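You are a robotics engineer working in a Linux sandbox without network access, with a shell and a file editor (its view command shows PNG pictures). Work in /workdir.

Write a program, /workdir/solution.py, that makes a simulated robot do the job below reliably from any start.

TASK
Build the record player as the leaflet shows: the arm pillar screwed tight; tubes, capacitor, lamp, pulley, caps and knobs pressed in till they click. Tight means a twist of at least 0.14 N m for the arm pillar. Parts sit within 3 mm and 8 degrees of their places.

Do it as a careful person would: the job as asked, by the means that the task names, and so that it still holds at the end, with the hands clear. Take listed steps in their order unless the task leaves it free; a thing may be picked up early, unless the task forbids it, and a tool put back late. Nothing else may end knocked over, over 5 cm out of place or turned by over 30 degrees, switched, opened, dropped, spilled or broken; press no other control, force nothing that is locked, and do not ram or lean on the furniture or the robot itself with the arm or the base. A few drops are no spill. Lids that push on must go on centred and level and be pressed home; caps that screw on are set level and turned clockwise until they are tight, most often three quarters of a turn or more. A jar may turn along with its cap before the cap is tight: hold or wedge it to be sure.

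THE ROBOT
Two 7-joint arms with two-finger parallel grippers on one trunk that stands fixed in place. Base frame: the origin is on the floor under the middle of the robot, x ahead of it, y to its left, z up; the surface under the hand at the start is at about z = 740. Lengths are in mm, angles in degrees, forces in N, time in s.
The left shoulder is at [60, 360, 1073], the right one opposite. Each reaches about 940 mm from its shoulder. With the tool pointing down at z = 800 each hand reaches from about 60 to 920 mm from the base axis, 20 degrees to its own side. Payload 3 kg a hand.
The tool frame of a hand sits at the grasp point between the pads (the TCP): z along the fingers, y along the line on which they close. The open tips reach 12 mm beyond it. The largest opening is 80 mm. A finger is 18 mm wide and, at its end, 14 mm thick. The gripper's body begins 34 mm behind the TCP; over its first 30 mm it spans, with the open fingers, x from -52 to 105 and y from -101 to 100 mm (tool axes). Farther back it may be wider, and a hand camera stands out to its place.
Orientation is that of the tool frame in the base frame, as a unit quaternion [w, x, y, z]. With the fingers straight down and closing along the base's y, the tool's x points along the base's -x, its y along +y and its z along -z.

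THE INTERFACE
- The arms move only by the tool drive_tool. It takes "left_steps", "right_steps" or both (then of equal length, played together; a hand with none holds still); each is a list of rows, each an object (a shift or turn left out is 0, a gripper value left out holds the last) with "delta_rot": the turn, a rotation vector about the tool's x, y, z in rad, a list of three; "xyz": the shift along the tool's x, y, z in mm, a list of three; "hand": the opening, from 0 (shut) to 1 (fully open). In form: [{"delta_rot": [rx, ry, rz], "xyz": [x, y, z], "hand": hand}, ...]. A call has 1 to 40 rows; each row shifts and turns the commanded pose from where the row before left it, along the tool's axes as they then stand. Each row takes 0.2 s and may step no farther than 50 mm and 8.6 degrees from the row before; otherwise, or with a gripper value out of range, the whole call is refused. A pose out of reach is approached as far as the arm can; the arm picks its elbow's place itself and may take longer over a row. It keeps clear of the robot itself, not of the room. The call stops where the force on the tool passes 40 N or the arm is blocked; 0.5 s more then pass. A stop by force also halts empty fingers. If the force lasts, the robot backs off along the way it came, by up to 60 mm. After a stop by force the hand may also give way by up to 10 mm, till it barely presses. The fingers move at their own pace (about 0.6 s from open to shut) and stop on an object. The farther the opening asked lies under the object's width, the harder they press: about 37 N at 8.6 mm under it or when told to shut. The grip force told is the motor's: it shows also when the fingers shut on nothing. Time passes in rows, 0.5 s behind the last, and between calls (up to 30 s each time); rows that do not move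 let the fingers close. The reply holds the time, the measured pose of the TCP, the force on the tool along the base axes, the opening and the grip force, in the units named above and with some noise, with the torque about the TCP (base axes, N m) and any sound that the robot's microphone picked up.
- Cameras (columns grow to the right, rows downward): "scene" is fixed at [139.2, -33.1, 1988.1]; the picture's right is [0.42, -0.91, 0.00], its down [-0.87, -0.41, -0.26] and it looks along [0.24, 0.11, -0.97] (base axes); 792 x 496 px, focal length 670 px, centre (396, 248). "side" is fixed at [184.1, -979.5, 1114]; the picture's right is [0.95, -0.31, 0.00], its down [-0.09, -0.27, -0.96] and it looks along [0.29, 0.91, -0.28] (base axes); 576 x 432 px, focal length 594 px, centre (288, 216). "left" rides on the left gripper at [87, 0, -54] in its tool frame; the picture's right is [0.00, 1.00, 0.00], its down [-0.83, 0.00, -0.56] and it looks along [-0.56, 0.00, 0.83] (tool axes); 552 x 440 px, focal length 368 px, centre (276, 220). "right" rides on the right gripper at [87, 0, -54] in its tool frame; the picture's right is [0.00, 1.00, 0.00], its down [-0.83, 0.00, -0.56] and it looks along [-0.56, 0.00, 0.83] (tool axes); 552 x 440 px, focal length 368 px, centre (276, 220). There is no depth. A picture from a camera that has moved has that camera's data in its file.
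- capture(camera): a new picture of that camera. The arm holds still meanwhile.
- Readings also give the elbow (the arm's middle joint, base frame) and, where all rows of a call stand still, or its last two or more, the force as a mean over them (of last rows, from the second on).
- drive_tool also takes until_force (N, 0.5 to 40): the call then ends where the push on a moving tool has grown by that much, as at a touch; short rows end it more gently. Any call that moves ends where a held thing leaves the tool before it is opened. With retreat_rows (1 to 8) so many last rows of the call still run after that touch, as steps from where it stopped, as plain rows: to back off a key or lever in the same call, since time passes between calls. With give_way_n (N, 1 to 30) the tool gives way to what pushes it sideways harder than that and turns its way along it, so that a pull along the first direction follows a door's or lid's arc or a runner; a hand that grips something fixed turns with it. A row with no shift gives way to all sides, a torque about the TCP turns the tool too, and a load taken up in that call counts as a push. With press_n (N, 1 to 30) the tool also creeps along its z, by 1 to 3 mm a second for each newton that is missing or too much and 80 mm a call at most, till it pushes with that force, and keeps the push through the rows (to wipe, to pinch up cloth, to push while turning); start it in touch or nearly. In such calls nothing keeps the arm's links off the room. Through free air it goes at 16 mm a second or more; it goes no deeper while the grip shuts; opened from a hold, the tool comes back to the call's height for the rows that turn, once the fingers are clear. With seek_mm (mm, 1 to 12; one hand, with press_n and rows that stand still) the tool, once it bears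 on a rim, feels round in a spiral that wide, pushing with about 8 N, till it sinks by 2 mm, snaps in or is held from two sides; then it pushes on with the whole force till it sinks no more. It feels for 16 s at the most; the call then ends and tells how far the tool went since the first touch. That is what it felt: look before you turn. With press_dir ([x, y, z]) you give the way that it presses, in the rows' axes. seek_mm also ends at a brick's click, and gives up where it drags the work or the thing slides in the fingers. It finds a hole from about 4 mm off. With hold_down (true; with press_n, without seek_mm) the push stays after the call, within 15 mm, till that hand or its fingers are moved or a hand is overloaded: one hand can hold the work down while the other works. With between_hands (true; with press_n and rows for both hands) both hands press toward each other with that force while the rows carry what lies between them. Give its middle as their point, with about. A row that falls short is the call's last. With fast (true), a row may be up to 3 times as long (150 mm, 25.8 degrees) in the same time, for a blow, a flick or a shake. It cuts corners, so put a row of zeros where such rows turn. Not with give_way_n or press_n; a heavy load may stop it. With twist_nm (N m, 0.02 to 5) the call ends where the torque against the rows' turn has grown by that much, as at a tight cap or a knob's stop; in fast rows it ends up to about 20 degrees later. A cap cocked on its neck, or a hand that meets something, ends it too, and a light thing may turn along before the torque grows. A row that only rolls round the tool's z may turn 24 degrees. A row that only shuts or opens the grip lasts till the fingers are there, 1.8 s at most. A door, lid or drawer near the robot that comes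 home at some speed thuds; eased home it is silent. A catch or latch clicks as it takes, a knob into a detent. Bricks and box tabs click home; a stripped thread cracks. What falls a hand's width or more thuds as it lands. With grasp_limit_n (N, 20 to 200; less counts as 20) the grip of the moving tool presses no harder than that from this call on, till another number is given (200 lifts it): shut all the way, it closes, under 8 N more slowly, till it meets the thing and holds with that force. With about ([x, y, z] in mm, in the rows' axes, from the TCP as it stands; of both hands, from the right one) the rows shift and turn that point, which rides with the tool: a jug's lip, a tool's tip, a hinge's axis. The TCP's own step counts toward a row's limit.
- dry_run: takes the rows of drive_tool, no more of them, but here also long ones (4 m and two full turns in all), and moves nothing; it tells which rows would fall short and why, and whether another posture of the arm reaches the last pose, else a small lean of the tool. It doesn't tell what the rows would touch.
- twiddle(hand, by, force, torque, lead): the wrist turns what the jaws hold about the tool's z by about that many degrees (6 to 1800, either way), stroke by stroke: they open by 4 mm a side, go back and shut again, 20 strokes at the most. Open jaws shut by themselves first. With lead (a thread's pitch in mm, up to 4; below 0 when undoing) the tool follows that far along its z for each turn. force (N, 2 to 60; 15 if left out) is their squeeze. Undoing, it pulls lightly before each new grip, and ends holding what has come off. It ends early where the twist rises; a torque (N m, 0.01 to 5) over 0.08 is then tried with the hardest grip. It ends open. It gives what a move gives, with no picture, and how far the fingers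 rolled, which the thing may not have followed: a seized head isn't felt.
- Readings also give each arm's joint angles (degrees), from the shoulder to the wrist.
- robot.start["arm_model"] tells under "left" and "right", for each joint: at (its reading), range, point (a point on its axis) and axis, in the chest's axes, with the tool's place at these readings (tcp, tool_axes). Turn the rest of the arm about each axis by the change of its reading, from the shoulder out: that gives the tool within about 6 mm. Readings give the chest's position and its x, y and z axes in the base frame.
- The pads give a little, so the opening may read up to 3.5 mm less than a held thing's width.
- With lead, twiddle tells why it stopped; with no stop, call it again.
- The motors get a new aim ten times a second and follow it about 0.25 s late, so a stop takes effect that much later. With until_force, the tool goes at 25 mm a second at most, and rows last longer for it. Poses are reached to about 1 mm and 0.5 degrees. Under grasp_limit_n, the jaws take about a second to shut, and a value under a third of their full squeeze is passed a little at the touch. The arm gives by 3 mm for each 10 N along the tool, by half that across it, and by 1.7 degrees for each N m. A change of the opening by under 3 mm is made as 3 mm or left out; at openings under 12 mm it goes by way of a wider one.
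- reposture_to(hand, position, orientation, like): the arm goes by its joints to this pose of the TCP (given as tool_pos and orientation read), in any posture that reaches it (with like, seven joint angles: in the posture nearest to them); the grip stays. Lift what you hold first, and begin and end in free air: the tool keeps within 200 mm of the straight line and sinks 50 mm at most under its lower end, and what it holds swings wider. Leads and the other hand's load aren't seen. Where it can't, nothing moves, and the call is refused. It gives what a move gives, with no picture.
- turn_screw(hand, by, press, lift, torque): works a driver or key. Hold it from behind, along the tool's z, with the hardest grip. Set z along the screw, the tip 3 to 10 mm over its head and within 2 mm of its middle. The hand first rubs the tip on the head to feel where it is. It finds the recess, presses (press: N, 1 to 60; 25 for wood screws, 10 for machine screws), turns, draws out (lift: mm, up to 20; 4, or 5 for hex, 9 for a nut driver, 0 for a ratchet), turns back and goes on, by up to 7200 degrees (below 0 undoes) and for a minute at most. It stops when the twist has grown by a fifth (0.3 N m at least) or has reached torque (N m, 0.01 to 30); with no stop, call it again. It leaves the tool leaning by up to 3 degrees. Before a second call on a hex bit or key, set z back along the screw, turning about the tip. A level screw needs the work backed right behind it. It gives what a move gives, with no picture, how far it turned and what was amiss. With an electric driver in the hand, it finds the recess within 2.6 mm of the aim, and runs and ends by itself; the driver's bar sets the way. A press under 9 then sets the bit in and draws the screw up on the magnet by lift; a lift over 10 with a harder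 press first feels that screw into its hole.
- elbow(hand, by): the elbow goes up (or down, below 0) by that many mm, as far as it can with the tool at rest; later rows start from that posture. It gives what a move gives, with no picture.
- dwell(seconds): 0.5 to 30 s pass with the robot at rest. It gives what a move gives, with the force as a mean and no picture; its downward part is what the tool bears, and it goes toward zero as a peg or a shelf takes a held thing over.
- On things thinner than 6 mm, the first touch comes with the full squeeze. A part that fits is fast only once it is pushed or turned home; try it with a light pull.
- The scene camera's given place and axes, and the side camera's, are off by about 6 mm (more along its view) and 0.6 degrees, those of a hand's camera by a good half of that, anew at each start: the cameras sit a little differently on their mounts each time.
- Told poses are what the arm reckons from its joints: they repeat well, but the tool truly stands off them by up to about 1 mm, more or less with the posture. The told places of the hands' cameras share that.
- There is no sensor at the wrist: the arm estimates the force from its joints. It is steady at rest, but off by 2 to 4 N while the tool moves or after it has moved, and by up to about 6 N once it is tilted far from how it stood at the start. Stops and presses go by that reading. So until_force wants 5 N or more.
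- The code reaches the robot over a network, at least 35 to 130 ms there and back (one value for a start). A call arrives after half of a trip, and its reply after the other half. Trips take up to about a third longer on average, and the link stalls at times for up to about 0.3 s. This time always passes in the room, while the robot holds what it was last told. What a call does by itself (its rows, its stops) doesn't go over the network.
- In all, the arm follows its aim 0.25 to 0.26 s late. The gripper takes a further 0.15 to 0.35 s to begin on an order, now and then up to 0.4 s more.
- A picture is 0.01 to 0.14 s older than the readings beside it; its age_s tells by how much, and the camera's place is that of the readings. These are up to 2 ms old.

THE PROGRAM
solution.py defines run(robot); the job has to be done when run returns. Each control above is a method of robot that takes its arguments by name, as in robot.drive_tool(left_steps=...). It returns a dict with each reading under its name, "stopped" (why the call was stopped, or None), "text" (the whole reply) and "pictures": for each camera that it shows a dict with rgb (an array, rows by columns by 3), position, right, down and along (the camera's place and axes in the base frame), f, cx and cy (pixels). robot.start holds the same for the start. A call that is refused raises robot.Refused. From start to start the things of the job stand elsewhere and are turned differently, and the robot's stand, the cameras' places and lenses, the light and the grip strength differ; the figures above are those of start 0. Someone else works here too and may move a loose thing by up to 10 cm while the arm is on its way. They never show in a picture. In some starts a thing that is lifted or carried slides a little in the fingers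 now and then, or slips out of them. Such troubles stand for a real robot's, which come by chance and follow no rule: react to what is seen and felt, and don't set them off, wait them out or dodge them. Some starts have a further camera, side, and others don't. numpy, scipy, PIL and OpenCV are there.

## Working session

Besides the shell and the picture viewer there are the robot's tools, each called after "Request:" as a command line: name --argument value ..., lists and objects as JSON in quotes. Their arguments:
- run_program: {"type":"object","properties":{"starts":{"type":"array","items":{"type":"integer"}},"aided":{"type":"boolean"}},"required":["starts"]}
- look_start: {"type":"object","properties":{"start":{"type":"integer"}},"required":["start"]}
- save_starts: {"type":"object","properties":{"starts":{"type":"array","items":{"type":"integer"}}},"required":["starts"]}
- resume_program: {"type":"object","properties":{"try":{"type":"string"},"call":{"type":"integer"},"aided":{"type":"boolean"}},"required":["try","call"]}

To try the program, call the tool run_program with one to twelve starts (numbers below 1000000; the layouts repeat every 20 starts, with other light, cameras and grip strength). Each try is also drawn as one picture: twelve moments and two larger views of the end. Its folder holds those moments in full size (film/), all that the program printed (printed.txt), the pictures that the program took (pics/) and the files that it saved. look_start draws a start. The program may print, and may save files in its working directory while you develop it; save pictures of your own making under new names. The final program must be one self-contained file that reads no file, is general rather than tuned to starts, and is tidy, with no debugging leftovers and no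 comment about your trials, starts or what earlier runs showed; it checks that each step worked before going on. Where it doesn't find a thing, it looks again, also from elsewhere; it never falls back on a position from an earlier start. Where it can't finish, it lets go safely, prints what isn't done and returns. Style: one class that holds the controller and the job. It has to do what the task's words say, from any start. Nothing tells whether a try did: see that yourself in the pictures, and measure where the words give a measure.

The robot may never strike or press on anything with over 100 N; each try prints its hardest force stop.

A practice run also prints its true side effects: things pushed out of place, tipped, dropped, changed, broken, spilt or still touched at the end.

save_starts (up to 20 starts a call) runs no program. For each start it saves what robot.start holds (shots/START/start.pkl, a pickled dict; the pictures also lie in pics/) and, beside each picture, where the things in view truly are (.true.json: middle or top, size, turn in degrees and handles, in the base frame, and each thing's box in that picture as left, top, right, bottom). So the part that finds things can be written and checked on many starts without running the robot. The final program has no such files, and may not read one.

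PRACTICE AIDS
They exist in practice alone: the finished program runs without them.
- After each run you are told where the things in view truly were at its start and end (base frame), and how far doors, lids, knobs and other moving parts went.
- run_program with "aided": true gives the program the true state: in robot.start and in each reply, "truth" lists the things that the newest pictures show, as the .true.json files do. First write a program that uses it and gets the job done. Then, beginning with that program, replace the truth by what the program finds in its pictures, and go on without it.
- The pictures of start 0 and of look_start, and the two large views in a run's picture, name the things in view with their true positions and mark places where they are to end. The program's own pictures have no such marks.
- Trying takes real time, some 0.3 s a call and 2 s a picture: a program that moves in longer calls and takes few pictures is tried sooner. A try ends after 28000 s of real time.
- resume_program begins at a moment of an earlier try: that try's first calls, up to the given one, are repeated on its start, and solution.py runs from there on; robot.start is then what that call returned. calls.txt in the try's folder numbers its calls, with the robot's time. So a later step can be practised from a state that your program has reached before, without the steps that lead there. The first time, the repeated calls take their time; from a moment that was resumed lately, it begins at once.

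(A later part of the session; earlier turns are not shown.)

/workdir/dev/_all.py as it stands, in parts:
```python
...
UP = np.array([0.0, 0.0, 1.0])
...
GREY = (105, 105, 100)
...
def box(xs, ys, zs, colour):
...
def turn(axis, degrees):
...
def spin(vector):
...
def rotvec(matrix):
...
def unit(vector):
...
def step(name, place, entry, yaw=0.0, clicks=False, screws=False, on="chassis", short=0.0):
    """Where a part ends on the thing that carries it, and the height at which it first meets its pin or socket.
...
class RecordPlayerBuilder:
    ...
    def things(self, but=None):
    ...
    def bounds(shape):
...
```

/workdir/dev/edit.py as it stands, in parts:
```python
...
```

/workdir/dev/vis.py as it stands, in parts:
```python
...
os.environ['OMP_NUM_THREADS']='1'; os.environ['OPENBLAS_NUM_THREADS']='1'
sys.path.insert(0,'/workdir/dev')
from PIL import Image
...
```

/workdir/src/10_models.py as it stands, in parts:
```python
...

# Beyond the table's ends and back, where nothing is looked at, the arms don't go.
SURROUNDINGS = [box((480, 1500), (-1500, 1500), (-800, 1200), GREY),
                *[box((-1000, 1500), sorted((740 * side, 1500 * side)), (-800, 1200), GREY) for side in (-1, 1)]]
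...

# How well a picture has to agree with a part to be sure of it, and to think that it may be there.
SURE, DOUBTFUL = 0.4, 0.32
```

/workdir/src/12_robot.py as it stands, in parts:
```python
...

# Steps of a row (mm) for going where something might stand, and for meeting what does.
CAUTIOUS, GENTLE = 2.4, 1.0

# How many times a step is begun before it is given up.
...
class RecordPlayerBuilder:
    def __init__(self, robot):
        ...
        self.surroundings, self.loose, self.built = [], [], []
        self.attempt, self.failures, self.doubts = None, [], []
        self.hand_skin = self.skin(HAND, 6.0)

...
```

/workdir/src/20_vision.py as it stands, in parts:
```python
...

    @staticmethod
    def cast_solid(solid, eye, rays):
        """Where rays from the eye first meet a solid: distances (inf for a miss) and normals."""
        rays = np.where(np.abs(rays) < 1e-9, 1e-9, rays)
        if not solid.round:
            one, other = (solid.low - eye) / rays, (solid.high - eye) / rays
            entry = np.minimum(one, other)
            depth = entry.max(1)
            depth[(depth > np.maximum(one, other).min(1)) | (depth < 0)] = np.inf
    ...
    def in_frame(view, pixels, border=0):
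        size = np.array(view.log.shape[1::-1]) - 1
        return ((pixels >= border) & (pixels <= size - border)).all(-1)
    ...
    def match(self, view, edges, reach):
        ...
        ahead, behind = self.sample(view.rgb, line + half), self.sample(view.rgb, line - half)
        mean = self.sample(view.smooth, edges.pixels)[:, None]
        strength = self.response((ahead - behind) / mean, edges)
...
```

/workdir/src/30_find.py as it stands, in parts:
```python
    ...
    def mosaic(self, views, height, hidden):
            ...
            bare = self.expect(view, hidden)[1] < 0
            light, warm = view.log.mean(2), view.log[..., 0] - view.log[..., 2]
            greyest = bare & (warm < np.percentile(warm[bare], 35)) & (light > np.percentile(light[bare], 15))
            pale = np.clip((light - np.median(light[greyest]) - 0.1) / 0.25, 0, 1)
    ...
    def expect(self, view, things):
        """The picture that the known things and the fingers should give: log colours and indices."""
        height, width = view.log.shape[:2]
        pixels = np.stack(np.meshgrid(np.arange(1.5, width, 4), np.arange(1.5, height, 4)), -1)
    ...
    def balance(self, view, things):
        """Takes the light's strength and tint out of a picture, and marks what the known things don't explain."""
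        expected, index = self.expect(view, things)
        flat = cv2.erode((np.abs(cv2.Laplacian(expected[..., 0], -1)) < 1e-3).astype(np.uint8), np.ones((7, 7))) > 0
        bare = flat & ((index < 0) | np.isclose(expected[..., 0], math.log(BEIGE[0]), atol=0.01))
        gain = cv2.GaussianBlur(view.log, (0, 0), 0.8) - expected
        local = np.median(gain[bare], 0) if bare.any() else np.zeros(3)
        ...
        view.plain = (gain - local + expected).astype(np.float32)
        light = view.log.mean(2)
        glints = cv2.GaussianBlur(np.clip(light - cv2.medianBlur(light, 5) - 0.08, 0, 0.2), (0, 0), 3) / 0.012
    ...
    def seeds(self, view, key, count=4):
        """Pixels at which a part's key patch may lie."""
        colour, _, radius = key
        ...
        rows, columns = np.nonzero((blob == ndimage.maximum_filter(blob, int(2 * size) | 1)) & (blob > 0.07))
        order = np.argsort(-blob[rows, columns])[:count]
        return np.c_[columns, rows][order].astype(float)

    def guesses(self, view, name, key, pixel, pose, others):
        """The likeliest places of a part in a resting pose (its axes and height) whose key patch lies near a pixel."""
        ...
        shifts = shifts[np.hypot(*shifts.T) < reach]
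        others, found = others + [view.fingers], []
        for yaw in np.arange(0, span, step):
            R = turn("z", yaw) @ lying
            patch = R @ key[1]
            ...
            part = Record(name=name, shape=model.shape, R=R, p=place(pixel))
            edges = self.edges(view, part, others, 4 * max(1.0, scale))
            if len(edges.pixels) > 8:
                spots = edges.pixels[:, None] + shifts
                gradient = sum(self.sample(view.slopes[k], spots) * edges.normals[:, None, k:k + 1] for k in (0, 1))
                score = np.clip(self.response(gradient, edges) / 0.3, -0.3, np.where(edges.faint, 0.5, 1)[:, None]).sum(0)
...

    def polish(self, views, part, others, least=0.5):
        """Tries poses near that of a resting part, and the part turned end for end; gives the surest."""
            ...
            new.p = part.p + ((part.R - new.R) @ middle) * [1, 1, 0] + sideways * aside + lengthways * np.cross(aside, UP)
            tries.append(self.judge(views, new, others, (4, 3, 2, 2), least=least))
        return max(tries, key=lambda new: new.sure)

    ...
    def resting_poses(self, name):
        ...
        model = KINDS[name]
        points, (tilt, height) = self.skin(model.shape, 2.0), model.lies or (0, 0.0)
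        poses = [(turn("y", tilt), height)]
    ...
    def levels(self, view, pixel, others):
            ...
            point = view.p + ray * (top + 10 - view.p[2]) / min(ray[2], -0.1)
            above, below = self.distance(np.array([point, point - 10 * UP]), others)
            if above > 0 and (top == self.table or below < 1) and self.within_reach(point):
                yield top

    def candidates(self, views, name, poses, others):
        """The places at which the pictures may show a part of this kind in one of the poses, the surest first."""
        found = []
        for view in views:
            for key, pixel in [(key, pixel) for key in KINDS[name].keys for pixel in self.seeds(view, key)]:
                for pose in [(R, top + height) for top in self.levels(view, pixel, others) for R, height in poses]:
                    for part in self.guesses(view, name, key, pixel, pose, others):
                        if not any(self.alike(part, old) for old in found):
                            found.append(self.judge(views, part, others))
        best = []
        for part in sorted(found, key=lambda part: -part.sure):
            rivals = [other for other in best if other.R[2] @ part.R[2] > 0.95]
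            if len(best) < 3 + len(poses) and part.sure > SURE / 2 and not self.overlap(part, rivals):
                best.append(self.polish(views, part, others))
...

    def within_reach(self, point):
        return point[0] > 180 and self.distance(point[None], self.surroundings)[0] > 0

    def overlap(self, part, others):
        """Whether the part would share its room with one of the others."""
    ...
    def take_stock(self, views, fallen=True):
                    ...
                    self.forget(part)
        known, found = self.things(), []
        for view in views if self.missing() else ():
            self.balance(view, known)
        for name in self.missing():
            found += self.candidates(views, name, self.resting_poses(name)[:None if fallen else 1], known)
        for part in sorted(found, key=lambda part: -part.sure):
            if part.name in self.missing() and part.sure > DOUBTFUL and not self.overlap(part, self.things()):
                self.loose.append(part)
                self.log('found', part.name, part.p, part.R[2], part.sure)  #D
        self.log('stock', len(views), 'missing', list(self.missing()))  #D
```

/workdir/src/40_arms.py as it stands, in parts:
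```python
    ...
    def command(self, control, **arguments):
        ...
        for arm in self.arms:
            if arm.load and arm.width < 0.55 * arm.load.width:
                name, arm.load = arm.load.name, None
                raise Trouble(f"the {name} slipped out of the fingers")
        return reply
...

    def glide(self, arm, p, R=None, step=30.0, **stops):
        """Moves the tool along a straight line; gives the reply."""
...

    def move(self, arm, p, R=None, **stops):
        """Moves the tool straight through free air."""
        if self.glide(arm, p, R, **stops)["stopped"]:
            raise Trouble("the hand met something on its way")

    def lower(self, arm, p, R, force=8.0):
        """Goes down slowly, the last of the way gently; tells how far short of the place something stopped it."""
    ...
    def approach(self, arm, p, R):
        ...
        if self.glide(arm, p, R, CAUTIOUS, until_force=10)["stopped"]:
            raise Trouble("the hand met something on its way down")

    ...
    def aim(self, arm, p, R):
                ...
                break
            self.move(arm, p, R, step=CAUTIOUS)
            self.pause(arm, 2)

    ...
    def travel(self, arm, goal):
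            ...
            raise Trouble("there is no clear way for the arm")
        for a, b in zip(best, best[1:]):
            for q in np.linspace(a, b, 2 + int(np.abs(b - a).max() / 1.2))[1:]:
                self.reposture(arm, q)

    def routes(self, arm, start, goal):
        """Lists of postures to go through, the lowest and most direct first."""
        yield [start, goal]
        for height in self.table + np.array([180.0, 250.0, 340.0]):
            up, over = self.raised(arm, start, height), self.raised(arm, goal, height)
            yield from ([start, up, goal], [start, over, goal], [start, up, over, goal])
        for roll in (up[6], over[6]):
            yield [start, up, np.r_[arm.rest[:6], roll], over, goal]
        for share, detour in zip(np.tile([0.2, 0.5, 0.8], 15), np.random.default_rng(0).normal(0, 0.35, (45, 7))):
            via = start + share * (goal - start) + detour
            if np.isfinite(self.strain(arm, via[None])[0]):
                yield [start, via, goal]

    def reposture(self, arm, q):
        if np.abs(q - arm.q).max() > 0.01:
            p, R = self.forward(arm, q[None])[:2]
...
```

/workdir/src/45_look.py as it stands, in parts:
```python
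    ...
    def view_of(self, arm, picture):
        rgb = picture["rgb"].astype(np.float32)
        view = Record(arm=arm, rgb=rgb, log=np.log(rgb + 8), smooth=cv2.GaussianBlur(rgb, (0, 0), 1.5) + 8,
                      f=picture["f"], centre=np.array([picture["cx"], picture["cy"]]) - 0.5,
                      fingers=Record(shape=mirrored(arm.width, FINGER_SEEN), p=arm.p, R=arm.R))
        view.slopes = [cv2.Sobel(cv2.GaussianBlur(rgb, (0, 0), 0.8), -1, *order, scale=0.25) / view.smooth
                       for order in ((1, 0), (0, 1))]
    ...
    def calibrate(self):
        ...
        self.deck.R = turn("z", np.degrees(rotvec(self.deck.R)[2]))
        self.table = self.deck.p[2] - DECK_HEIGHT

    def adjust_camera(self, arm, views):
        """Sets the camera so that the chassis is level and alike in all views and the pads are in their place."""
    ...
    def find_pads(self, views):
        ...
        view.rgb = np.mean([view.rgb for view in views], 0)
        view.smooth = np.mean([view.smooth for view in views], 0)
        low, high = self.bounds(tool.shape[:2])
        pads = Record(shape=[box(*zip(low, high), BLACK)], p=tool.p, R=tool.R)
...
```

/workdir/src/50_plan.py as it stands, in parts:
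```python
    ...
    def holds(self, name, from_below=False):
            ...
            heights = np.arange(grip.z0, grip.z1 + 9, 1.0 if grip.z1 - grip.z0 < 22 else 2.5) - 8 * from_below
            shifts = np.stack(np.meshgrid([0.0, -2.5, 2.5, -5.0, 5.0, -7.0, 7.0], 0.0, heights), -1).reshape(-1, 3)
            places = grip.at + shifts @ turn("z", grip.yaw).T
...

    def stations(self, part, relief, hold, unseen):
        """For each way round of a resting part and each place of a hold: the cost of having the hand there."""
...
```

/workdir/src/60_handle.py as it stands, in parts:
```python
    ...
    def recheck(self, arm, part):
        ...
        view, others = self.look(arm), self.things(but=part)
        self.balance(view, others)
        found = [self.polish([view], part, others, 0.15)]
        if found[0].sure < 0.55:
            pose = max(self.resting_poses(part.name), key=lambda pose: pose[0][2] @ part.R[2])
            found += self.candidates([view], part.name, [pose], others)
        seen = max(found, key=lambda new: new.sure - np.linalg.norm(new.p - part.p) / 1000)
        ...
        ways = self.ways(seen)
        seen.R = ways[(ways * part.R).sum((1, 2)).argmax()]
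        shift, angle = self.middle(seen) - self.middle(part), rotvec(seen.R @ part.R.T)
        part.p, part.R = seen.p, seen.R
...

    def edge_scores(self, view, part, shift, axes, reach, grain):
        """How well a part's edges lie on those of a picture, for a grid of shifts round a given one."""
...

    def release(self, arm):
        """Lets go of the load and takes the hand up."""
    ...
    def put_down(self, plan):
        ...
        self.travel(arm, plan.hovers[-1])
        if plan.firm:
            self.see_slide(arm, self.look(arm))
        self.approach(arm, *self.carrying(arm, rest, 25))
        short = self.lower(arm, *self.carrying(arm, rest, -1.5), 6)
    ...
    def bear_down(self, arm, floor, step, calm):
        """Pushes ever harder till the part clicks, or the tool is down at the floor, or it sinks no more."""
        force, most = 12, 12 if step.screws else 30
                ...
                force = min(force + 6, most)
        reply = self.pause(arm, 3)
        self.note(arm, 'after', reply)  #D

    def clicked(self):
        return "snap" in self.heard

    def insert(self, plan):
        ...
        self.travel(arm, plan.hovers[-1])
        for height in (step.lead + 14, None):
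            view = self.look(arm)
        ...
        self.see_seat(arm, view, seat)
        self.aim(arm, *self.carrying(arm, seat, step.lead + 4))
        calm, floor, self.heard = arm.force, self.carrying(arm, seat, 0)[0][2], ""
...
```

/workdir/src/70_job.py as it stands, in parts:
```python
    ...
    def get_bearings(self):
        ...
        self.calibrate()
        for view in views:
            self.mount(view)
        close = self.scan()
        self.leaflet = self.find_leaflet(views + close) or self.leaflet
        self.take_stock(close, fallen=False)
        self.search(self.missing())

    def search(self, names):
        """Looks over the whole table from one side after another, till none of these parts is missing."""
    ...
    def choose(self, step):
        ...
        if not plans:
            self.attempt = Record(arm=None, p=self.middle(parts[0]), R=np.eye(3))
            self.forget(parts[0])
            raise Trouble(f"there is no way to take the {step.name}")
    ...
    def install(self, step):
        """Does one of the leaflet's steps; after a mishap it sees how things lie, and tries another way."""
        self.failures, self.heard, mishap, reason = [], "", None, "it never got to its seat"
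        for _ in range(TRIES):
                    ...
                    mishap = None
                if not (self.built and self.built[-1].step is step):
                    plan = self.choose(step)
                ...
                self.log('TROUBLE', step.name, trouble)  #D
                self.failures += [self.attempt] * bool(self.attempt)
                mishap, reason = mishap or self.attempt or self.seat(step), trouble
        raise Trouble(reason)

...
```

```bash
cd /workdir && python - <<'E'
import sys; sys.path.insert(0,'/workdir/dev')
from edit import *
# memory
sub('20_vision.py','size = np.array(view.log.shape[1::-1]) - 1','size = np.array(view.rgb.shape[1::-1]) - 1')
sub('20_vision.py','mean = self.sample(view.smooth, edges.pixels)[:, None]','mean = self.sample(view.smooth, edges.pixels)[:, None] + 8.0')
sub('20_vision.py','''    @staticmethod
    def outline(''','''    @staticmethod
    def slopes(view):
        """How the picture's colours change along its rows and down its columns, relative to their brightness."""
        blurred = cv2.GaussianBlur(view.rgb, (0, 0), 0.8)
        return [cv2.Sobel(blurred, -1, *order, scale=0.25) / (view.smooth + np.float32(8)) for order in ((1, 0), (0, 1))]

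    @staticmethod
    def outline(''')
sub('30_find.py','''            light, warm = view.log.mean(2), view.log[..., 0] - view.log[..., 2]
''','''            seen = np.log(view.rgb + 8)
            light, warm = seen.mean(2), seen[..., 0] - seen[..., 2]
''')
sub('30_find.py','height, width = view.log.shape[:2]','height, width = view.rgb.shape[:2]')
sub('30_find.py','expected, index = self.expect(view, things)\n','seen, (expected, index) = np.log(view.rgb + 8), self.expect(view, things + self.surroundings)\n')
sub('30_find.py','gain = cv2.GaussianBlur(view.log, (0, 0), 0.8) - expected','gain = cv2.GaussianBlur(seen, (0, 0), 0.8) - expected')
sub('30_find.py','view.log.shape[1::-1])','seen.shape[1::-1])')
sub('30_find.py','light = view.log.mean(2)','light = seen.mean(2)')
sub('45_look.py','''rgb=rgb, log=np.log(rgb + 8), smooth=cv2.GaussianBlur(rgb, (0, 0), 1.5) + 8,''','''rgb=rgb, smooth=cv2.GaussianBlur(picture["rgb"], (0, 0), 1.5),''')
cut('45_look.py','        view.slopes = [','        self.mount(view)\n        return view','')
sub('45_look.py','''        view.smooth = np.mean([view.smooth for view in views], 0)
''','''        view.smooth = cv2.GaussianBlur(view.rgb, (0, 0), 1.5)
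''')
sub('30_find.py','def guesses(self, view, name, key, pixel, pose, others):','def guesses(self, view, slopes, name, key, pixel, pose, others):')
sub('30_find.py','self.sample(view.slopes[k], spots)','self.sample(slopes[k], spots)')
sub('30_find.py','''        for view in views:
            for key, pixel in''','''        for view in views:
            slopes = self.slopes(view)
            for key, pixel in''')
sub('30_find.py','self.guesses(view, name, key','self.guesses(view, slopes, name, key')
# table extents
sub('10_models.py','''# Beyond the table's ends and back, where nothing is looked at, the arms don't go.
SURROUNDINGS = [box((480, 1500), (-1500, 1500), (-800, 1200), GREY),''','''# What lies beyond the table's edges, about the chassis: nothing is sought there, and the arms keep out of it.
SURROUNDINGS = [box((480, 1500), (-1500, 1500), (-800, 1200), GREY), box((-1000, -255), (-1500, 1500), (-800, 1 - DECK_HEIGHT), GREY),''')
sub('30_find.py','''            above, below = self.distance(np.array([point, point - 10 * UP]), others)
            if above > 0 and (top == self.table or below < 1) and self.within_reach(point):''','''            above, below = self.distance(np.array([point, point - 10 * UP]), others)
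            if above > 0 and (top == self.table or below < 1) and self.distance(point - 10 * UP, self.surroundings) > 0:''')
cut('30_find.py','    def within_reach(','    def overlap(','')
sub('45_look.py','''        self.table = self.deck.p[2] - DECK_HEIGHT
''','''        self.table = self.deck.p[2] - DECK_HEIGHT
        self.surroundings = [Record(shape=SURROUNDINGS, p=self.deck.p, R=self.deck.R)]
''')
sub('70_job.py','''        for view in views:
            self.mount(view)
        close = self.scan()
        self.leaflet = self.find_leaflet(views + close) or self.leaflet
        self.take_stock(close, fallen=False)
''','''        for view in views:
            self.mount(view)
        self.leaflet = self.find_leaflet(views) or self.leaflet
        views = self.scan()
        if self.leaflet:
            self.fit(views, self.leaflet, [self.deck], (3, 3, 0.5, 0, 1, 1), (4, 3, 2), turn("z", np.degrees(np.arctan2(*self.leaflet.R[1::-1, 0]))))
        self.take_stock(views, fallen=False)
''')
E
cat > dev/t.py <<'E'
from vis import *
import cProfile,pstats,resource
rss=lambda: resource.getrusage(resource.RUSAGE_SELF).ru_maxrss//1024
print('base',rss())
r='runs/020_start4'; b=builder(r); W=load(b,r,range(19,35),True); b.log=lambda *a: None
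for w in W: del w.d
b.surroundings=[Record(shape=SURROUNDINGS,p=b.deck.p,R=b.deck.R)]
print('views',rss())
t=time.time(); pr=cProfile.Profile(); pr.enable(); b.take_stock(W,False); pr.disable(); print(time.time()-t,rss(),b.missing())
pstats.Stats(pr).sort_stats('cumtime').print_stats(22)
E
python dev/t.py | cut -c1-130 | grep -v '^$'
```

```text
base 93
views 166
182.21090149879456 500 Counter()
         78147777 function calls (78146269 primitive calls) in 182.211 seconds
   Ordered by: cumulative time
   List reduced from 288 to 22 due to restriction <22>
   ncalls  tottime  percall  cumtime  percall filename:lineno(function)
        1    0.002    0.002  182.211  182.211 /workdir/dev/_all.py:718(take_stock)
       16    0.092    0.006  178.808   11.176 /workdir/dev/_all.py:679(candidates)
      731   10.381    0.014  127.387    0.174 /workdir/dev/_all.py:571(guesses)
    22232    2.735    0.000   78.682    0.004 /workdir/dev/_all.py:384(edges)
    52703   14.967    0.000   62.788    0.001 /workdir/dev/_all.py:301(cast)
    22232   10.113    0.000   43.036    0.002 /workdir/dev/_all.py:354(outline)
      785    0.026    0.000   42.220    0.054 /workdir/dev/_all.py:631(judge)
   236906   15.235    0.000   24.474    0.000 /workdir/dev/_all.py:264(cast_solid)
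      775    0.148    0.000   21.060    0.027 /workdir/dev/_all.py:451(fit)
     7100    0.749    0.000   20.864    0.003 /workdir/dev/_all.py:607(colour_fit)
     5894    0.165    0.000   19.715    0.003 /workdir/dev/_all.py:431(mismatch)
       51    0.011    0.000   19.458    0.382 /workdir/dev/_all.py:641(polish)
    24040    1.607    0.000   18.286    0.001 {built-in method builtins.sum}
  2038254   17.222    0.000   17.222    0.000 {method 'reduce' of 'numpy.ufunc' objects}
    48717    4.773    0.000   16.640    0.000 /workdir/dev/_all.py:594(<genexpr>)
      785    0.042    0.000   16.071    0.020 /workdir/dev/_all.py:625(showing)
    73499    0.319    0.000   14.603    0.000 /workdir/dev/_all.py:342(sample)
    73499   13.133    0.000   13.133    0.000 {remap}
  1149842   12.700    0.000   12.700    0.000 /workdir/dev/_all.py:295(may_hit)
    25113    3.913    0.000   12.517    0.000 /workdir/dev/_all.py:552(likeness)
   862782    3.136    0.000    9.716    0.000 /workdir/dev/_all.py:84(unit)
```

```bash
cd /workdir && python - <<'E'
import sys; sys.path.insert(0,'/workdir/dev')
from edit import *
sub('30_find.py','''        others, found = others + [view.fingers], []
''','''        others, found = others + [view.fingers], []
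        spacing = max(4.0, 4 * scale, len(self.outline(model.shape, 300 * UP, 4 / scale)[0]) / 75)
''')
sub('30_find.py','edges = self.edges(view, part, others, 4 * max(1.0, scale))','edges = self.edges(view, part, others, spacing)')
cut('30_find.py','''        found = []
        for view in views:
            slopes''','''        best = []
''','''        found = []
        seeds = [(*seed, view, key) for view in views for key in KINDS[name].keys for seed in self.seeds(view, key)]
        for _, pixel, view, key in sorted(seeds, key=lambda seed: -seed[0]):
            certain = [part for part in found if part.sure > CERTAIN]
            if len(certain) >= wanted:
                break
            for pose in [(R, top + height) for top in self.levels(view, pixel, others + certain) for R, height in poses]:
                for part in self.guesses(view, name, key, pixel, pose, others):
                    if not any(self.alike(part, old) for old in found) and not self.overlap(part, certain):
                        found.append(self.judge(views, part, others))
''')
sub('30_find.py','def candidates(self, views, name, poses, others):','def candidates(self, views, name, poses, others, wanted=np.inf):')
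sub('30_find.py','def guesses(self, view, slopes, name,','def guesses(self, view, name,')
sub('30_find.py','others, found = others + [view.fingers], []','others, slopes, found = others + [view.fingers], self.slopes(view), []')
sub('30_find.py','''"""Pixels at which a part's key patch may lie."""''','''"""Pixels at which a part's key patch may lie, each with its merit."""''')
sub('30_find.py','''        order = np.argsort(-blob[rows, columns])[:count]
        return np.c_[columns, rows][order].astype(float)''','''        return sorted(zip(blob[rows, columns], np.c_[columns, rows].astype(float)), key=lambda seed: -seed[0])[:count]''')
cut('30_find.py','''        known, found = self.things(), []''',None,'''        for view in views if self.missing() else ():
            self.balance(view, self.things())
        found = []
        for name in filter(self.missing().get, KINDS):
            poses = self.resting_poses(name)[:None if fallen else 1]
            found += self.candidates(views, name, poses, self.things(), self.missing()[name])
            self.accept(found, CERTAIN)
        self.accept(found, DOUBTFUL)
        self.log('stock', len(views), 'missing', list(self.missing()))  #D

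    def accept(self, found, least):
        """Takes the surest candidates for the missing parts."""
        for part in sorted(found, key=lambda part: -part.sure):
            if part.name in self.missing() and part.sure > least and not self.overlap(part, self.things()):
                self.loose.append(part)
                self.log('found', part.name, part.p, part.R[2], part.sure)  #D
''')
sub('10_models.py','''# How well a picture has to agree with a part to be sure of it, and to think that it may be there.
SURE, DOUBTFUL = 0.4, 0.32''','''# How well pictures have to agree with a part to look no further, to be sure of it, and to think that it may be there.
CERTAIN, SURE, DOUBTFUL = 0.62, 0.4, 0.32''')
E
cat > dev/findtest.py <<'E'
from vis import *
import resource
for s in sys.argv[1:]:
    t0=time.time(); r=(glob.glob(f'runs/009_start{s}')+glob.glob(f'runs/010_start{s}'))[0]; b,W=prepared(r); b.log=lambda *a: None
    b.surroundings=[Record(shape=SURROUNDINGS,p=b.deck.p,R=b.deck.R)]
    old=pickle.load(open(r+'/loose.pkl','rb')); b.take_stock(W,False); out=[]
    for p in b.loose:
        q=min([o for o in old if o.name==p.name],key=lambda o:np.linalg.norm(o.p-p.p))
        e=np.linalg.norm(q.p-p.p)
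        if e>1.5 or p.sure<.5: out.append('%s e%.1f %.2f (was %.2f)'%(p.name,e,p.sure,q.sure))
    print(s,round(time.time()-t0),'s',resource.getrusage(resource.RUSAGE_SELF).ru_maxrss//1024,'MB',list(b.missing()),out,flush=True)
E
(python dev/findtest.py 0 1 2 3 4 > /tmp/a.txt 2>&1 &  python dev/findtest.py 5 6 7 8 9 > /tmp/b.txt 2>&1; wait); cat /tmp/a.txt /tmp/b.txt
```

```text
0 91 s 372 MB [] []
1 51 s 382 MB [] ['arm pillar e1.6 0.61 (was 0.53)', 'bearing e0.2 0.46 (was 0.51)']
2 103 s 417 MB [] []
3 87 s 422 MB [] []
4 93 s 426 MB [] []
5 91 s 364 MB [] []
6 96 s 383 MB [] ['capacitor e0.1 0.45 (was 0.46)', 'counterweight e0.2 0.44 (was 0.43)']
7 99 s 419 MB [] []
8 101 s 422 MB [] ['tube e0.6 0.50 (was 0.50)', 'tube e0.5 0.37 (was 0.40)']
9 104 s 428 MB [] ['pivot cap e1.7 0.49 (was 0.54)', 'counterweight e0.2 0.44 (was 0.46)', 'arm rest e0.3 0.41 (was 0.51)']
```

```bash
cd /workdir && cat > dev/t.py <<'E'
from vis import *
import cProfile,pstats,resource
rss=lambda: resource.getrusage(resource.RUSAGE_SELF).ru_maxrss//1024
print('base',rss())
r='runs/020_start4'; b=builder(r); W=load(b,r,range(19,35),True); b.log=lambda *a: None
for w in W: del w.d
b.surroundings=[Record(shape=SURROUNDINGS,p=b.deck.p,R=b.deck.R)]
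print('views',rss())
c=b.candidates
def cand(*a):
    t=time.time(); o=c(*a); print(a[1],round(time.time()-t,1),rss(),[round(float(p.sure),2) for p in o]); return o
b.candidates=cand
for w in W: b.balance(w,b.things())
print('balanced',rss())
t=time.time(); b.take_stock(W,False); print(time.time()-t,rss(),b.missing())
E
python dev/t.py | cut -c1-130 | grep -v '^$'; lscpu | grep -i "thread\|model name\|^CPU(s)"
```

```text
base 93
views 166
balanced 257
platter 2.6 361 [0.9]
tone arm 11.3 361 [0.78, 0.3, 0.26]
transformer 1.0 361 [0.69]
capacitor 1.4 361 [0.66]
idler wheel 1.3 361 [0.68, 0.3]
tube 43.7 361 [0.73, 0.63, 0.51, 0.45]
arm pillar 14.6 361 [0.54, 0.46, 0.35, 0.33]
spindle cap 0.8 361 [0.81]
speed knob 0.7 361 [0.92]
control knob 1.1 361 [0.89, 0.85, 0.49]
bearing 0.6 361 [0.74]
pivot cap 0.7 361 [0.7]
pulley 1.0 361 [0.66, 0.39, 0.22]
lamp 1.3 361 [0.64]
arm rest 8.5 361 [0.61, 0.35, 0.29, 0.28]
counterweight 0.7 361 [0.78]
94.56942772865295 361 Counter()bash: lscpu: command not found
```

```bash
cd /workdir && python - <<'E'
import sys; sys.path.insert(0,'/workdir/dev')
from edit import *
sub('30_find.py','self.skin(model.shape, 2.0), model.lies','self.skin(model.shape, np.ptp(self.bounds(model.shape)) / 40), model.lies')
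sub('30_find.py','''        for _, pixel, view, key in sorted(seeds, key=lambda seed: -seed[0]):
            certain''','''        for rank, (_, pixel, view, key) in enumerate(sorted(seeds, key=lambda seed: -seed[0])):
            certain''')
sub('30_find.py','''                        found.append(self.judge(views, part, others))
''','''                        found.append(self.judge(views, part, others))
                        part.rank = rank, _  #D
''')
sub('30_find.py','''        best = []
        for part in sorted(found''','''        self.all_found = found  #D
        best = []
        for part in sorted(found''')
E
cat > dev/t.py <<'E'
from vis import *
for s in sys.argv[1:]:
    r=(glob.glob(f'runs/009_start{s}')+glob.glob(f'runs/010_start{s}'))[0]; b,W=prepared(r); b.log=lambda *a: None
    b.surroundings=[Record(shape=SURROUNDINGS,p=b.deck.p,R=b.deck.R)]
    old=pickle.load(open(r+'/loose.pkl','rb')); c=b.candidates; out=[]
    def cand(*a):
        o=c(*a)
        for q in old:
            if q.name==a[1]:
                k=[(p.rank[0],round(float(p.rank[1]),2),round(float(p.sure),2)) for p in b.all_found if np.linalg.norm(p.p-q.p)<5 and p.R[:,2]@q.R[:,2]>.95 and p.sure>.8*q.sure]
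                if not k or k[0][0]>7: out.append((q.name,k[:2]))
        return o
    b.candidates=cand; b.take_stock(W,False); print(s,out,flush=True)
E
(python dev/t.py 0 1 2 3 4 10 > /tmp/a.txt 2>&1 &  python dev/t.py 5 6 7 8 9 11 > /tmp/b.txt 2>&1; wait); cat /tmp/a.txt /tmp/b.txt
```

```text
0 [('idler wheel', [(15, 0.26, 0.73)])]
1 [('tube', [(10, 0.45, 0.63)]), ('counterweight', [(9, 0.45, 0.73)])]
2 [('tube', []), ('counterweight', [(8, 0.45, 0.76)])]
3 [('tube', [(9, 0.47, 0.68)])]
4 [('arm rest', [(10, 0.43, 0.6)]), ('counterweight', [(11, 0.42, 0.69)])]
10 [('counterweight', [(19, 0.37, 0.52)])]
5 []
6 [('counterweight', [(21, 0.38, 0.44)])]
7 [('counterweight', [(8, 0.46, 0.66)])]
8 [('tube', [(9, 0.45, 0.36)]), ('arm rest', [(8, 0.45, 0.62)])]
9 [('arm pillar', [(17, 0.21, 0.51)]), ('counterweight', [(16, 0.36, 0.41)])]
11 [('counterweight', [(8, 0.39, 0.75)])]
```

```bash
cd /workdir && python - <<'E'
import sys; sys.path.insert(0,'/workdir/dev')
from edit import *
sub('30_find.py','for rank, (_, pixel, view, key) in enumerate(sorted(seeds, key=lambda seed: -seed[0])):','for _, pixel, view, key in sorted(seeds, key=lambda seed: -seed[0])[:40]:')
sub('30_find.py','                        part.rank = rank, _  #D\n','')
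sub('30_find.py','        self.all_found = found  #D\n','')
E
sed -n '/def candidates/,/def alike/p' src/30_find.py
```

```text
    def candidates(self, views, name, poses, others, wanted=np.inf):
        """The places at which the pictures may show a part of this kind in one of the poses, the surest first."""
        found = []
        seeds = [(*seed, view, key) for view in views for key in KINDS[name].keys for seed in self.seeds(view, key)]
        for _, pixel, view, key in sorted(seeds, key=lambda seed: -seed[0])[:40]:
            certain = [part for part in found if part.sure > CERTAIN]
            if len(certain) >= wanted:
                break
            for pose in [(R, top + height) for top in self.levels(view, pixel, others + certain) for R, height in poses]:
                for part in self.guesses(view, name, key, pixel, pose, others):
                    if not any(self.alike(part, old) for old in found) and not self.overlap(part, certain):
                        found.append(self.judge(views, part, others))
        best = []
        for part in sorted(found, key=lambda part: -part.sure):
            rivals = [other for other in best if other.R[2] @ part.R[2] > 0.95]
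            if len(best) < 3 + len(poses) and part.sure > SURE / 2 and not self.overlap(part, rivals):
                best.append(self.polish(views, part, others))
        for part in best:
            part.sure *= 1.0 if part.R[2] @ poses[0][0][2] > 0.95 else 0.92
        return sorted(best, key=lambda part: -part.sure)

    @staticmethod
    def alike(one, other):
```

```bash
cd /workdir && python - <<'E'
import sys; sys.path.insert(0,'/workdir/dev')
from edit import *
cut('40_arms.py','    def glide(','    def move(','''    def follow(self, arm, places, ways, **stops):
        """Moves the tool through these poses, a row to each; gives the reply."""
        places, ways = np.vstack([arm.p, places]), np.concatenate([arm.R[None], ways])
        shifts = np.einsum("ni,nij->nj", np.diff(places, axis=0), ways[:-1])
        rotations = rotvec(ways[:-1].swapaxes(1, 2) @ ways[1:])
        rows = [{"xyz": shift.tolist(), "delta_rot": rotation.tolist()} for shift, rotation in zip(shifts, rotations)]
        for first in range(0, len(rows), 40):
            reply = self.drive(arm, rows[first:first + 40], **stops)
            if reply["stopped"]:
                break
        return reply

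    def glide(self, arm, p, R=None, step=30.0, **stops):
        """Moves the tool along a straight line; gives the reply."""
        rotation = np.zeros(3) if R is None else rotvec(arm.R.T @ R)
        count = max(1, math.ceil(np.linalg.norm(p - arm.p) / step), math.ceil(np.degrees(np.linalg.norm(rotation)) / 6))
        shares = np.arange(1, count + 1)[:, None] / count
        return self.follow(arm, arm.p + shares * (p - arm.p), arm.R @ spin(shares * rotation), **stops)

''')
cut('40_arms.py','    def move(','    def lower(','')
sub('40_arms.py','''            self.move(arm, p, R, step=CAUTIOUS)
''','''            self.approach(arm, p, R)
''')
sub('40_arms.py','raise Trouble("the hand met something on its way down")','raise Trouble("the hand met something on its way")')
sub('40_arms.py','''        for a, b in zip(best, best[1:]):
            for q in np.linspace(a, b, 2 + int(np.abs(b - a).max() / 1.2))[1:]:
                self.reposture(arm, q)
''','''        for a, b in zip(best, best[1:]):
            legs = np.linspace(a, b, 2 + int(np.abs(b - a).max() / (0.7 if arm.load else 1.2)))
            for start, end in zip(legs, legs[1:]):
                if arm.load:
                    self.carry(arm, start, end)
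                else:
                    self.reposture(arm, end)

    def carry(self, arm, start, end):
        """Goes from one posture to another at an easy pace, so that a load that slips isn't flung."""
        p, R = self.forward(arm, np.linspace(start, end, 21))[:2]
        shifts, turns = np.diff(p, axis=0), np.degrees(rotvec(R[1:] @ R[:-1].swapaxes(1, 2)))
        count = math.ceil(20 * np.linalg.norm([shifts / CARRYING, turns / 6], axis=2).max() + 0.1)
        if self.follow(arm, *self.forward(arm, np.linspace(start, end, count + 1)[1:])[:2])["stopped"]:
            raise Trouble(f"the arm was stopped while it carried the {arm.load.name}")
        self.log('   carry', count, np.degrees(arm.q - end), np.linalg.norm(arm.p - p[-1]))  #D
        if np.abs(arm.q - end).max() > 0.15 or np.linalg.norm(arm.p - p[-1]) > 5:
            self.reposture(arm, end)
''')
sub('12_robot.py','''# Steps of a row (mm) for going where something might stand, and for meeting what does.
CAUTIOUS, GENTLE = 2.4, 1.0
''','''# Steps of a row (mm) for carrying a part, for going where something might stand, and for meeting what does.
CARRYING, CAUTIOUS, GENTLE = 18.0, 2.4, 1.0

# How far the arm gives (mm for each N) along the tool's axes.
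GIVE = np.array([0.15, 0.15, 0.3])
''')
sub('40_arms.py','''            if arm.load and arm.width < 0.55 * arm.load.width:
                name, arm.load = arm.load.name, None
''','''            if arm.load and (arm.width < 0.55 * arm.load.width or "left the tool" in (reply["stopped"] or "")):
                name, arm.load = arm.load.name, None
                self.mishap = np.r_[arm.p[:2], self.table]
''')
sub('12_robot.py','self.attempt, self.failures, self.doubts = None, [], []','self.attempt = self.mishap = None\n        self.failures, self.doubts = [], []')
cut('70_job.py','''        self.failures, self.heard, mishap''','''                if not (self.built and''','''        self.failures, self.heard, reason = [], "", "it never got to its seat"
        for _ in range(TRIES):
            self.attempt = None
            try:
                if self.mishap is not None:
                    self.clear_hands()
                    self.take_stock(self.look_twice(self.mishap, 280, 15))
                    self.mishap = None
''')
sub('70_job.py','''                self.failures += [self.attempt] * bool(self.attempt)
                mishap, reason = mishap or self.attempt or self.seat(step), trouble
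''','''                self.failures, reason = self.failures + [self.attempt] * bool(self.attempt), trouble
                if self.mishap is None:
                    self.mishap = (self.attempt or self.seat(step)).p
''')
sub('70_job.py','''            self.attempt = Record(arm=None, p=self.middle(parts[0]), R=np.eye(3))
''','''            self.mishap = self.middle(parts[0])
''')
# recheck
cut('60_handle.py','''        self.balance(view, others)
        found = [self.polish''','''            pose = max(''','''        self.balance(view, self.things())
        found = [self.polish([view], part, others, least=0.15, freedom=(4, 4, 0.4, 0, 0, 8))]
        if found[0].sure < 0.55 and found[0].share < 0.8:
            self.balance(view, others)
''')
sub('60_handle.py','found += self.candidates([view], part.name, [pose], others)','found += self.candidates([view], part.name, [pose], others, 1)')
sub('60_handle.py','''        seen.R = ways[(ways * part.R).sum((1, 2)).argmax()]
''','''        seen.p, seen.R = np.r_[seen.p[:2], part.p[2] if seen is found[0] else seen.p[2]], ways[(ways * part.R).sum((1, 2)).argmax()]
''')
sub('30_find.py','def polish(self, views, part, others, least=0.5):','def polish(self, views, part, others, **options):')
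sub('30_find.py','(4, 3, 2, 2), least=least))\n        return max(tries, key=lambda new: new.sure)','(4, 3, 2, 2), **options))\n        return max(tries, key=lambda new: new.sure + new.share / 4)')
# slides
cut('60_handle.py','    def edge_scores(','    def release(','''    def edge_scores(self, views, part, shift, axes, reach, grain):
        """How well the load's edges lie on those that the pictures share, for a grid of shifts round a given one."""
        moved, view = copy(part), views[-1]
        moved.p = part.p + shift
        edges = self.edges(view, moved, [view.fingers], 5)
        grid = np.stack(np.meshgrid(np.arange(-reach, reach + 0.01, grain), np.arange(-reach, reach + 0.01, 0.3 * grain)), -1) @ axes
        if len(edges.points) < 5:
            return np.zeros(grid.shape[:2]), grid + shift
        pixels, (nx, ny), sharp = self.project(view, edges.points[:, None] + grid.reshape(-1, 3)), edges.normals.T[:, :, None, None], []
        for slopes in map(self.slopes, views):
            dx, dy = [self.sample(slope, pixels) for slope in slopes]
            sharp.append(np.linalg.norm(dx * nx + dy * ny, axis=-1) - np.linalg.norm(dy * nx - dx * ny, axis=-1))
        scores = (np.clip(np.min(sharp, 0) / 0.3, 0, 1) ** 0.7 * self.in_frame(view, pixels)).sum(0) / (len(pixels) + 5)
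        return scores.reshape(grid.shape[:2]), grid + shift

    def see_slide(self, arm, views):
        """Finds how far the load has slid between the pads, if pictures against different backgrounds plainly show that it has."""
        part = self.carried(arm)
        away = unit(arm.R @ ((self.middle(part) - views[-1].p) @ arm.R * [1, 0, 1]))
        axes = np.array([away, np.cross(away, arm.R[:, 1])])
        scores, shifts = self.edge_scores(views, part, np.zeros(3), axes, 13, 1.0)
        peaks = np.argwhere(scores == ndimage.maximum_filter(scores, (9, 5)))
        found = []
        for start in [np.zeros(3)] + [shifts[cell] for cell in sorted(map(tuple, peaks), key=lambda cell: -scores[cell])[:5]]:
            fine, near = self.edge_scores(views, part, start, axes, 1.2, 0.4)
            found.append((fine.max(), near.reshape(-1, 3)[fine.argmax()]))
        score, slide = max(found, key=lambda item: item[0])
        self.log('slide', part.name, score, score - found[0][0], slide, arm.width)  #D
        self.slid = score, score - found[0][0], slide  #D
        if score > found[0][0] + 0.1 and np.linalg.norm(slide) > 2.5:
            arm.load.p = arm.load.p + slide @ arm.R

''')
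sub('60_handle.py','''        if plan.firm:
            self.see_slide(arm, self.look(arm))
''','')
cut('60_handle.py','''        for height in (step.lead + 14, None):''','''        self.aim(arm, *self.carrying(arm, seat, step.lead + 4))''','''        views = [self.look(arm)]
        self.approach(arm, *self.carrying(arm, seat, step.lead + 14))
        views.append(self.look(arm))
        self.see_slide(arm, views)
        self.see_seat(arm, views[1], seat)
        p, R = self.carrying(arm, seat, step.short)
        if np.linalg.norm(p - self.attempt.p) > 4 and not self.has_room(p, R, plan.width + 2 * GAP, self.things()):
            raise Trouble(f"the {step.name} has slid in the fingers")
''')
sub('50_plan.py','''    def stations(''','''    def has_room(self, p, R, opening, things):
        return np.isfinite(self.crowding(self.relief(p, things), p[None], R, opening)[0])

    def stations(''')
# pressing
sub('60_handle.py','''        reply = self.pause(arm, 3)
        self.note(arm, 'after', reply)  #D
''','''        reply = self.drive(arm, [{"xyz": (GIVE * ((arm.force - calm) @ arm.R)).tolist()}, {"xyz": [0, 0, 0]}])
        self.note(arm, 'after', reply)  #D
''')
sub('60_handle.py','''"""Pushes ever harder till the part clicks, or the tool is down at the floor, or it sinks no more."""''','''"""Pushes ever harder till the part clicks, or the tool is down at the floor, or it sinks no more; then eases off."""''')
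sub('60_handle.py','''        return "snap" in self.heard
''','''        """Whether the part has been heard to snap in, and not to pop out again."""
        return self.heard.rfind("snap") > self.heard.rfind("pop")
''')
sub('50_plan.py','[0.0, -2.5, 2.5, -5.0, 5.0, -7.0, 7.0]','[0.0, -2.5, 2.5, -5.0, 5.0, -7.0, 7.0, -8.5, 8.5]')
E
cat > dev/slidetest.py <<'E'
from vis import *
rng=np.random.default_rng(0); R={}
for r in sys.argv[1:]:
    b=builder(r); b.log=lambda *a: None; last=None; L=[]
    for f in sorted(glob.glob(r+'/shot_*.pkl')):
        n=int(os.path.basename(f).split('_')[1]); L.append((n,'insert' in f))
    for (n0,a0),(n,a),(n2,a2) in zip(L,L[1:],L[2:]):
        if a0 or not(a and a2): continue
        W=load(b,r,[n],True); true=W[0].arm.load
        if not true: continue
        W+=load(b,r,[n2],True); arm=W[0].arm
        if not arm.load or true.name=='counterweight' and n>180: continue
        for mag in (0,4,9):
            a=rng.uniform(0,6.28); d=mag*np.array([np.cos(a),0,np.sin(a)]); arm.load=copy(true); arm.load.p=true.p-d
            b.see_slide(arm,W); sc,gain,sl=b.slid
            R.setdefault(true.name,[]).append((mag,sc,gain,np.linalg.norm(sl-arm.R@d),np.linalg.norm(sl),n,int(r.split('start')[1])))
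for nm,v in R.items():
    v=np.array(v); z=v[v[:,0]==0]; m=v[v[:,0]>0]; far=z[z[:,4]>2.5]
    hit=(m[:,2]>.1)&(m[:,4]>2.5)
    print('%-14s n%2d score %.2f..%.2f false gain %s | found %d/%d wrong %d err %s'%(nm,len(z),z[:,1].min(),z[:,1].max(),far[:,[2,5,6]][far[:,2]>.04].tolist() and far[:,[2,5,6]][far[:,2]>.04].round(2).tolist(),hit.sum(),len(m),(hit&(m[:,3]>3)).sum(),np.percentile(m[hit,3],[50,100]) if hit.any() else ''))
E
time python dev/slidetest.py runs/020_start{0,1,2,4,5}
```

```text
bearing        n 5 score 0.75..0.86 false gain [] | found 10/10 wrong 0 err [2.14 2.94]
pulley         n 4 score 0.70..0.89 false gain [] | found 7/8 wrong 0 err [2.07 2.25]
idler wheel    n 4 score 0.85..0.87 false gain [] | found 8/8 wrong 0 err [0.95 1.98]
platter        n 4 score 0.95..0.97 false gain [] | found 8/8 wrong 0 err [0.38 0.55]
spindle cap    n 4 score 0.74..0.87 false gain [] | found 8/8 wrong 0 err [0.58 1.11]
capacitor      n 3 score 0.51..0.68 false gain [[0.04, 84.0, 0.0]] | found 5/6 wrong 1 err [1.6  5.23]
tube           n 6 score 0.58..0.71 false gain [] | found 11/12 wrong 0 err [0.89 1.73]
lamp           n 3 score 0.64..0.76 false gain [[0.04, 87.0, 2.0]] | found 3/6 wrong 1 err [2.03 5.62]
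transformer    n 3 score 0.67..0.70 false gain [] | found 6/6 wrong 0 err [1.12 1.89]
speed knob     n 3 score 0.54..0.74 false gain [] | found 5/6 wrong 1 err [ 0.78 10.67]
control knob   n 8 score 0.43..0.57 false gain [[0.12, 107.0, 2.0], [0.09, 115.0, 4.0], [0.08, 128.0, 4.0]] | found 16/16 wrong 6 err [ 2.53 15.98]
arm pillar     n 4 score 0.40..0.75 false gain [[0.14, 125.0, 2.0]] | found 7/8 wrong 3 err [2.46 8.36]
arm rest       n 3 score 0.64..0.71 false gain [] | found 5/6 wrong 1 err [1.03 4.55]
tone arm       n 3 score 0.49..0.59 false gain [] | found 6/6 wrong 1 err [1.17 6.54]
counterweight  n 6 score 0.67..0.83 false gain [] | found 10/12 wrong 0 err [0.78 1.99]
pivot cap      n 1 score 0.85..0.85 false gain [] | found 2/2 wrong 0 err [2.15 2.4 ]
real	0m58.674s
user	0m51.763s
sys	0m9.495s
```

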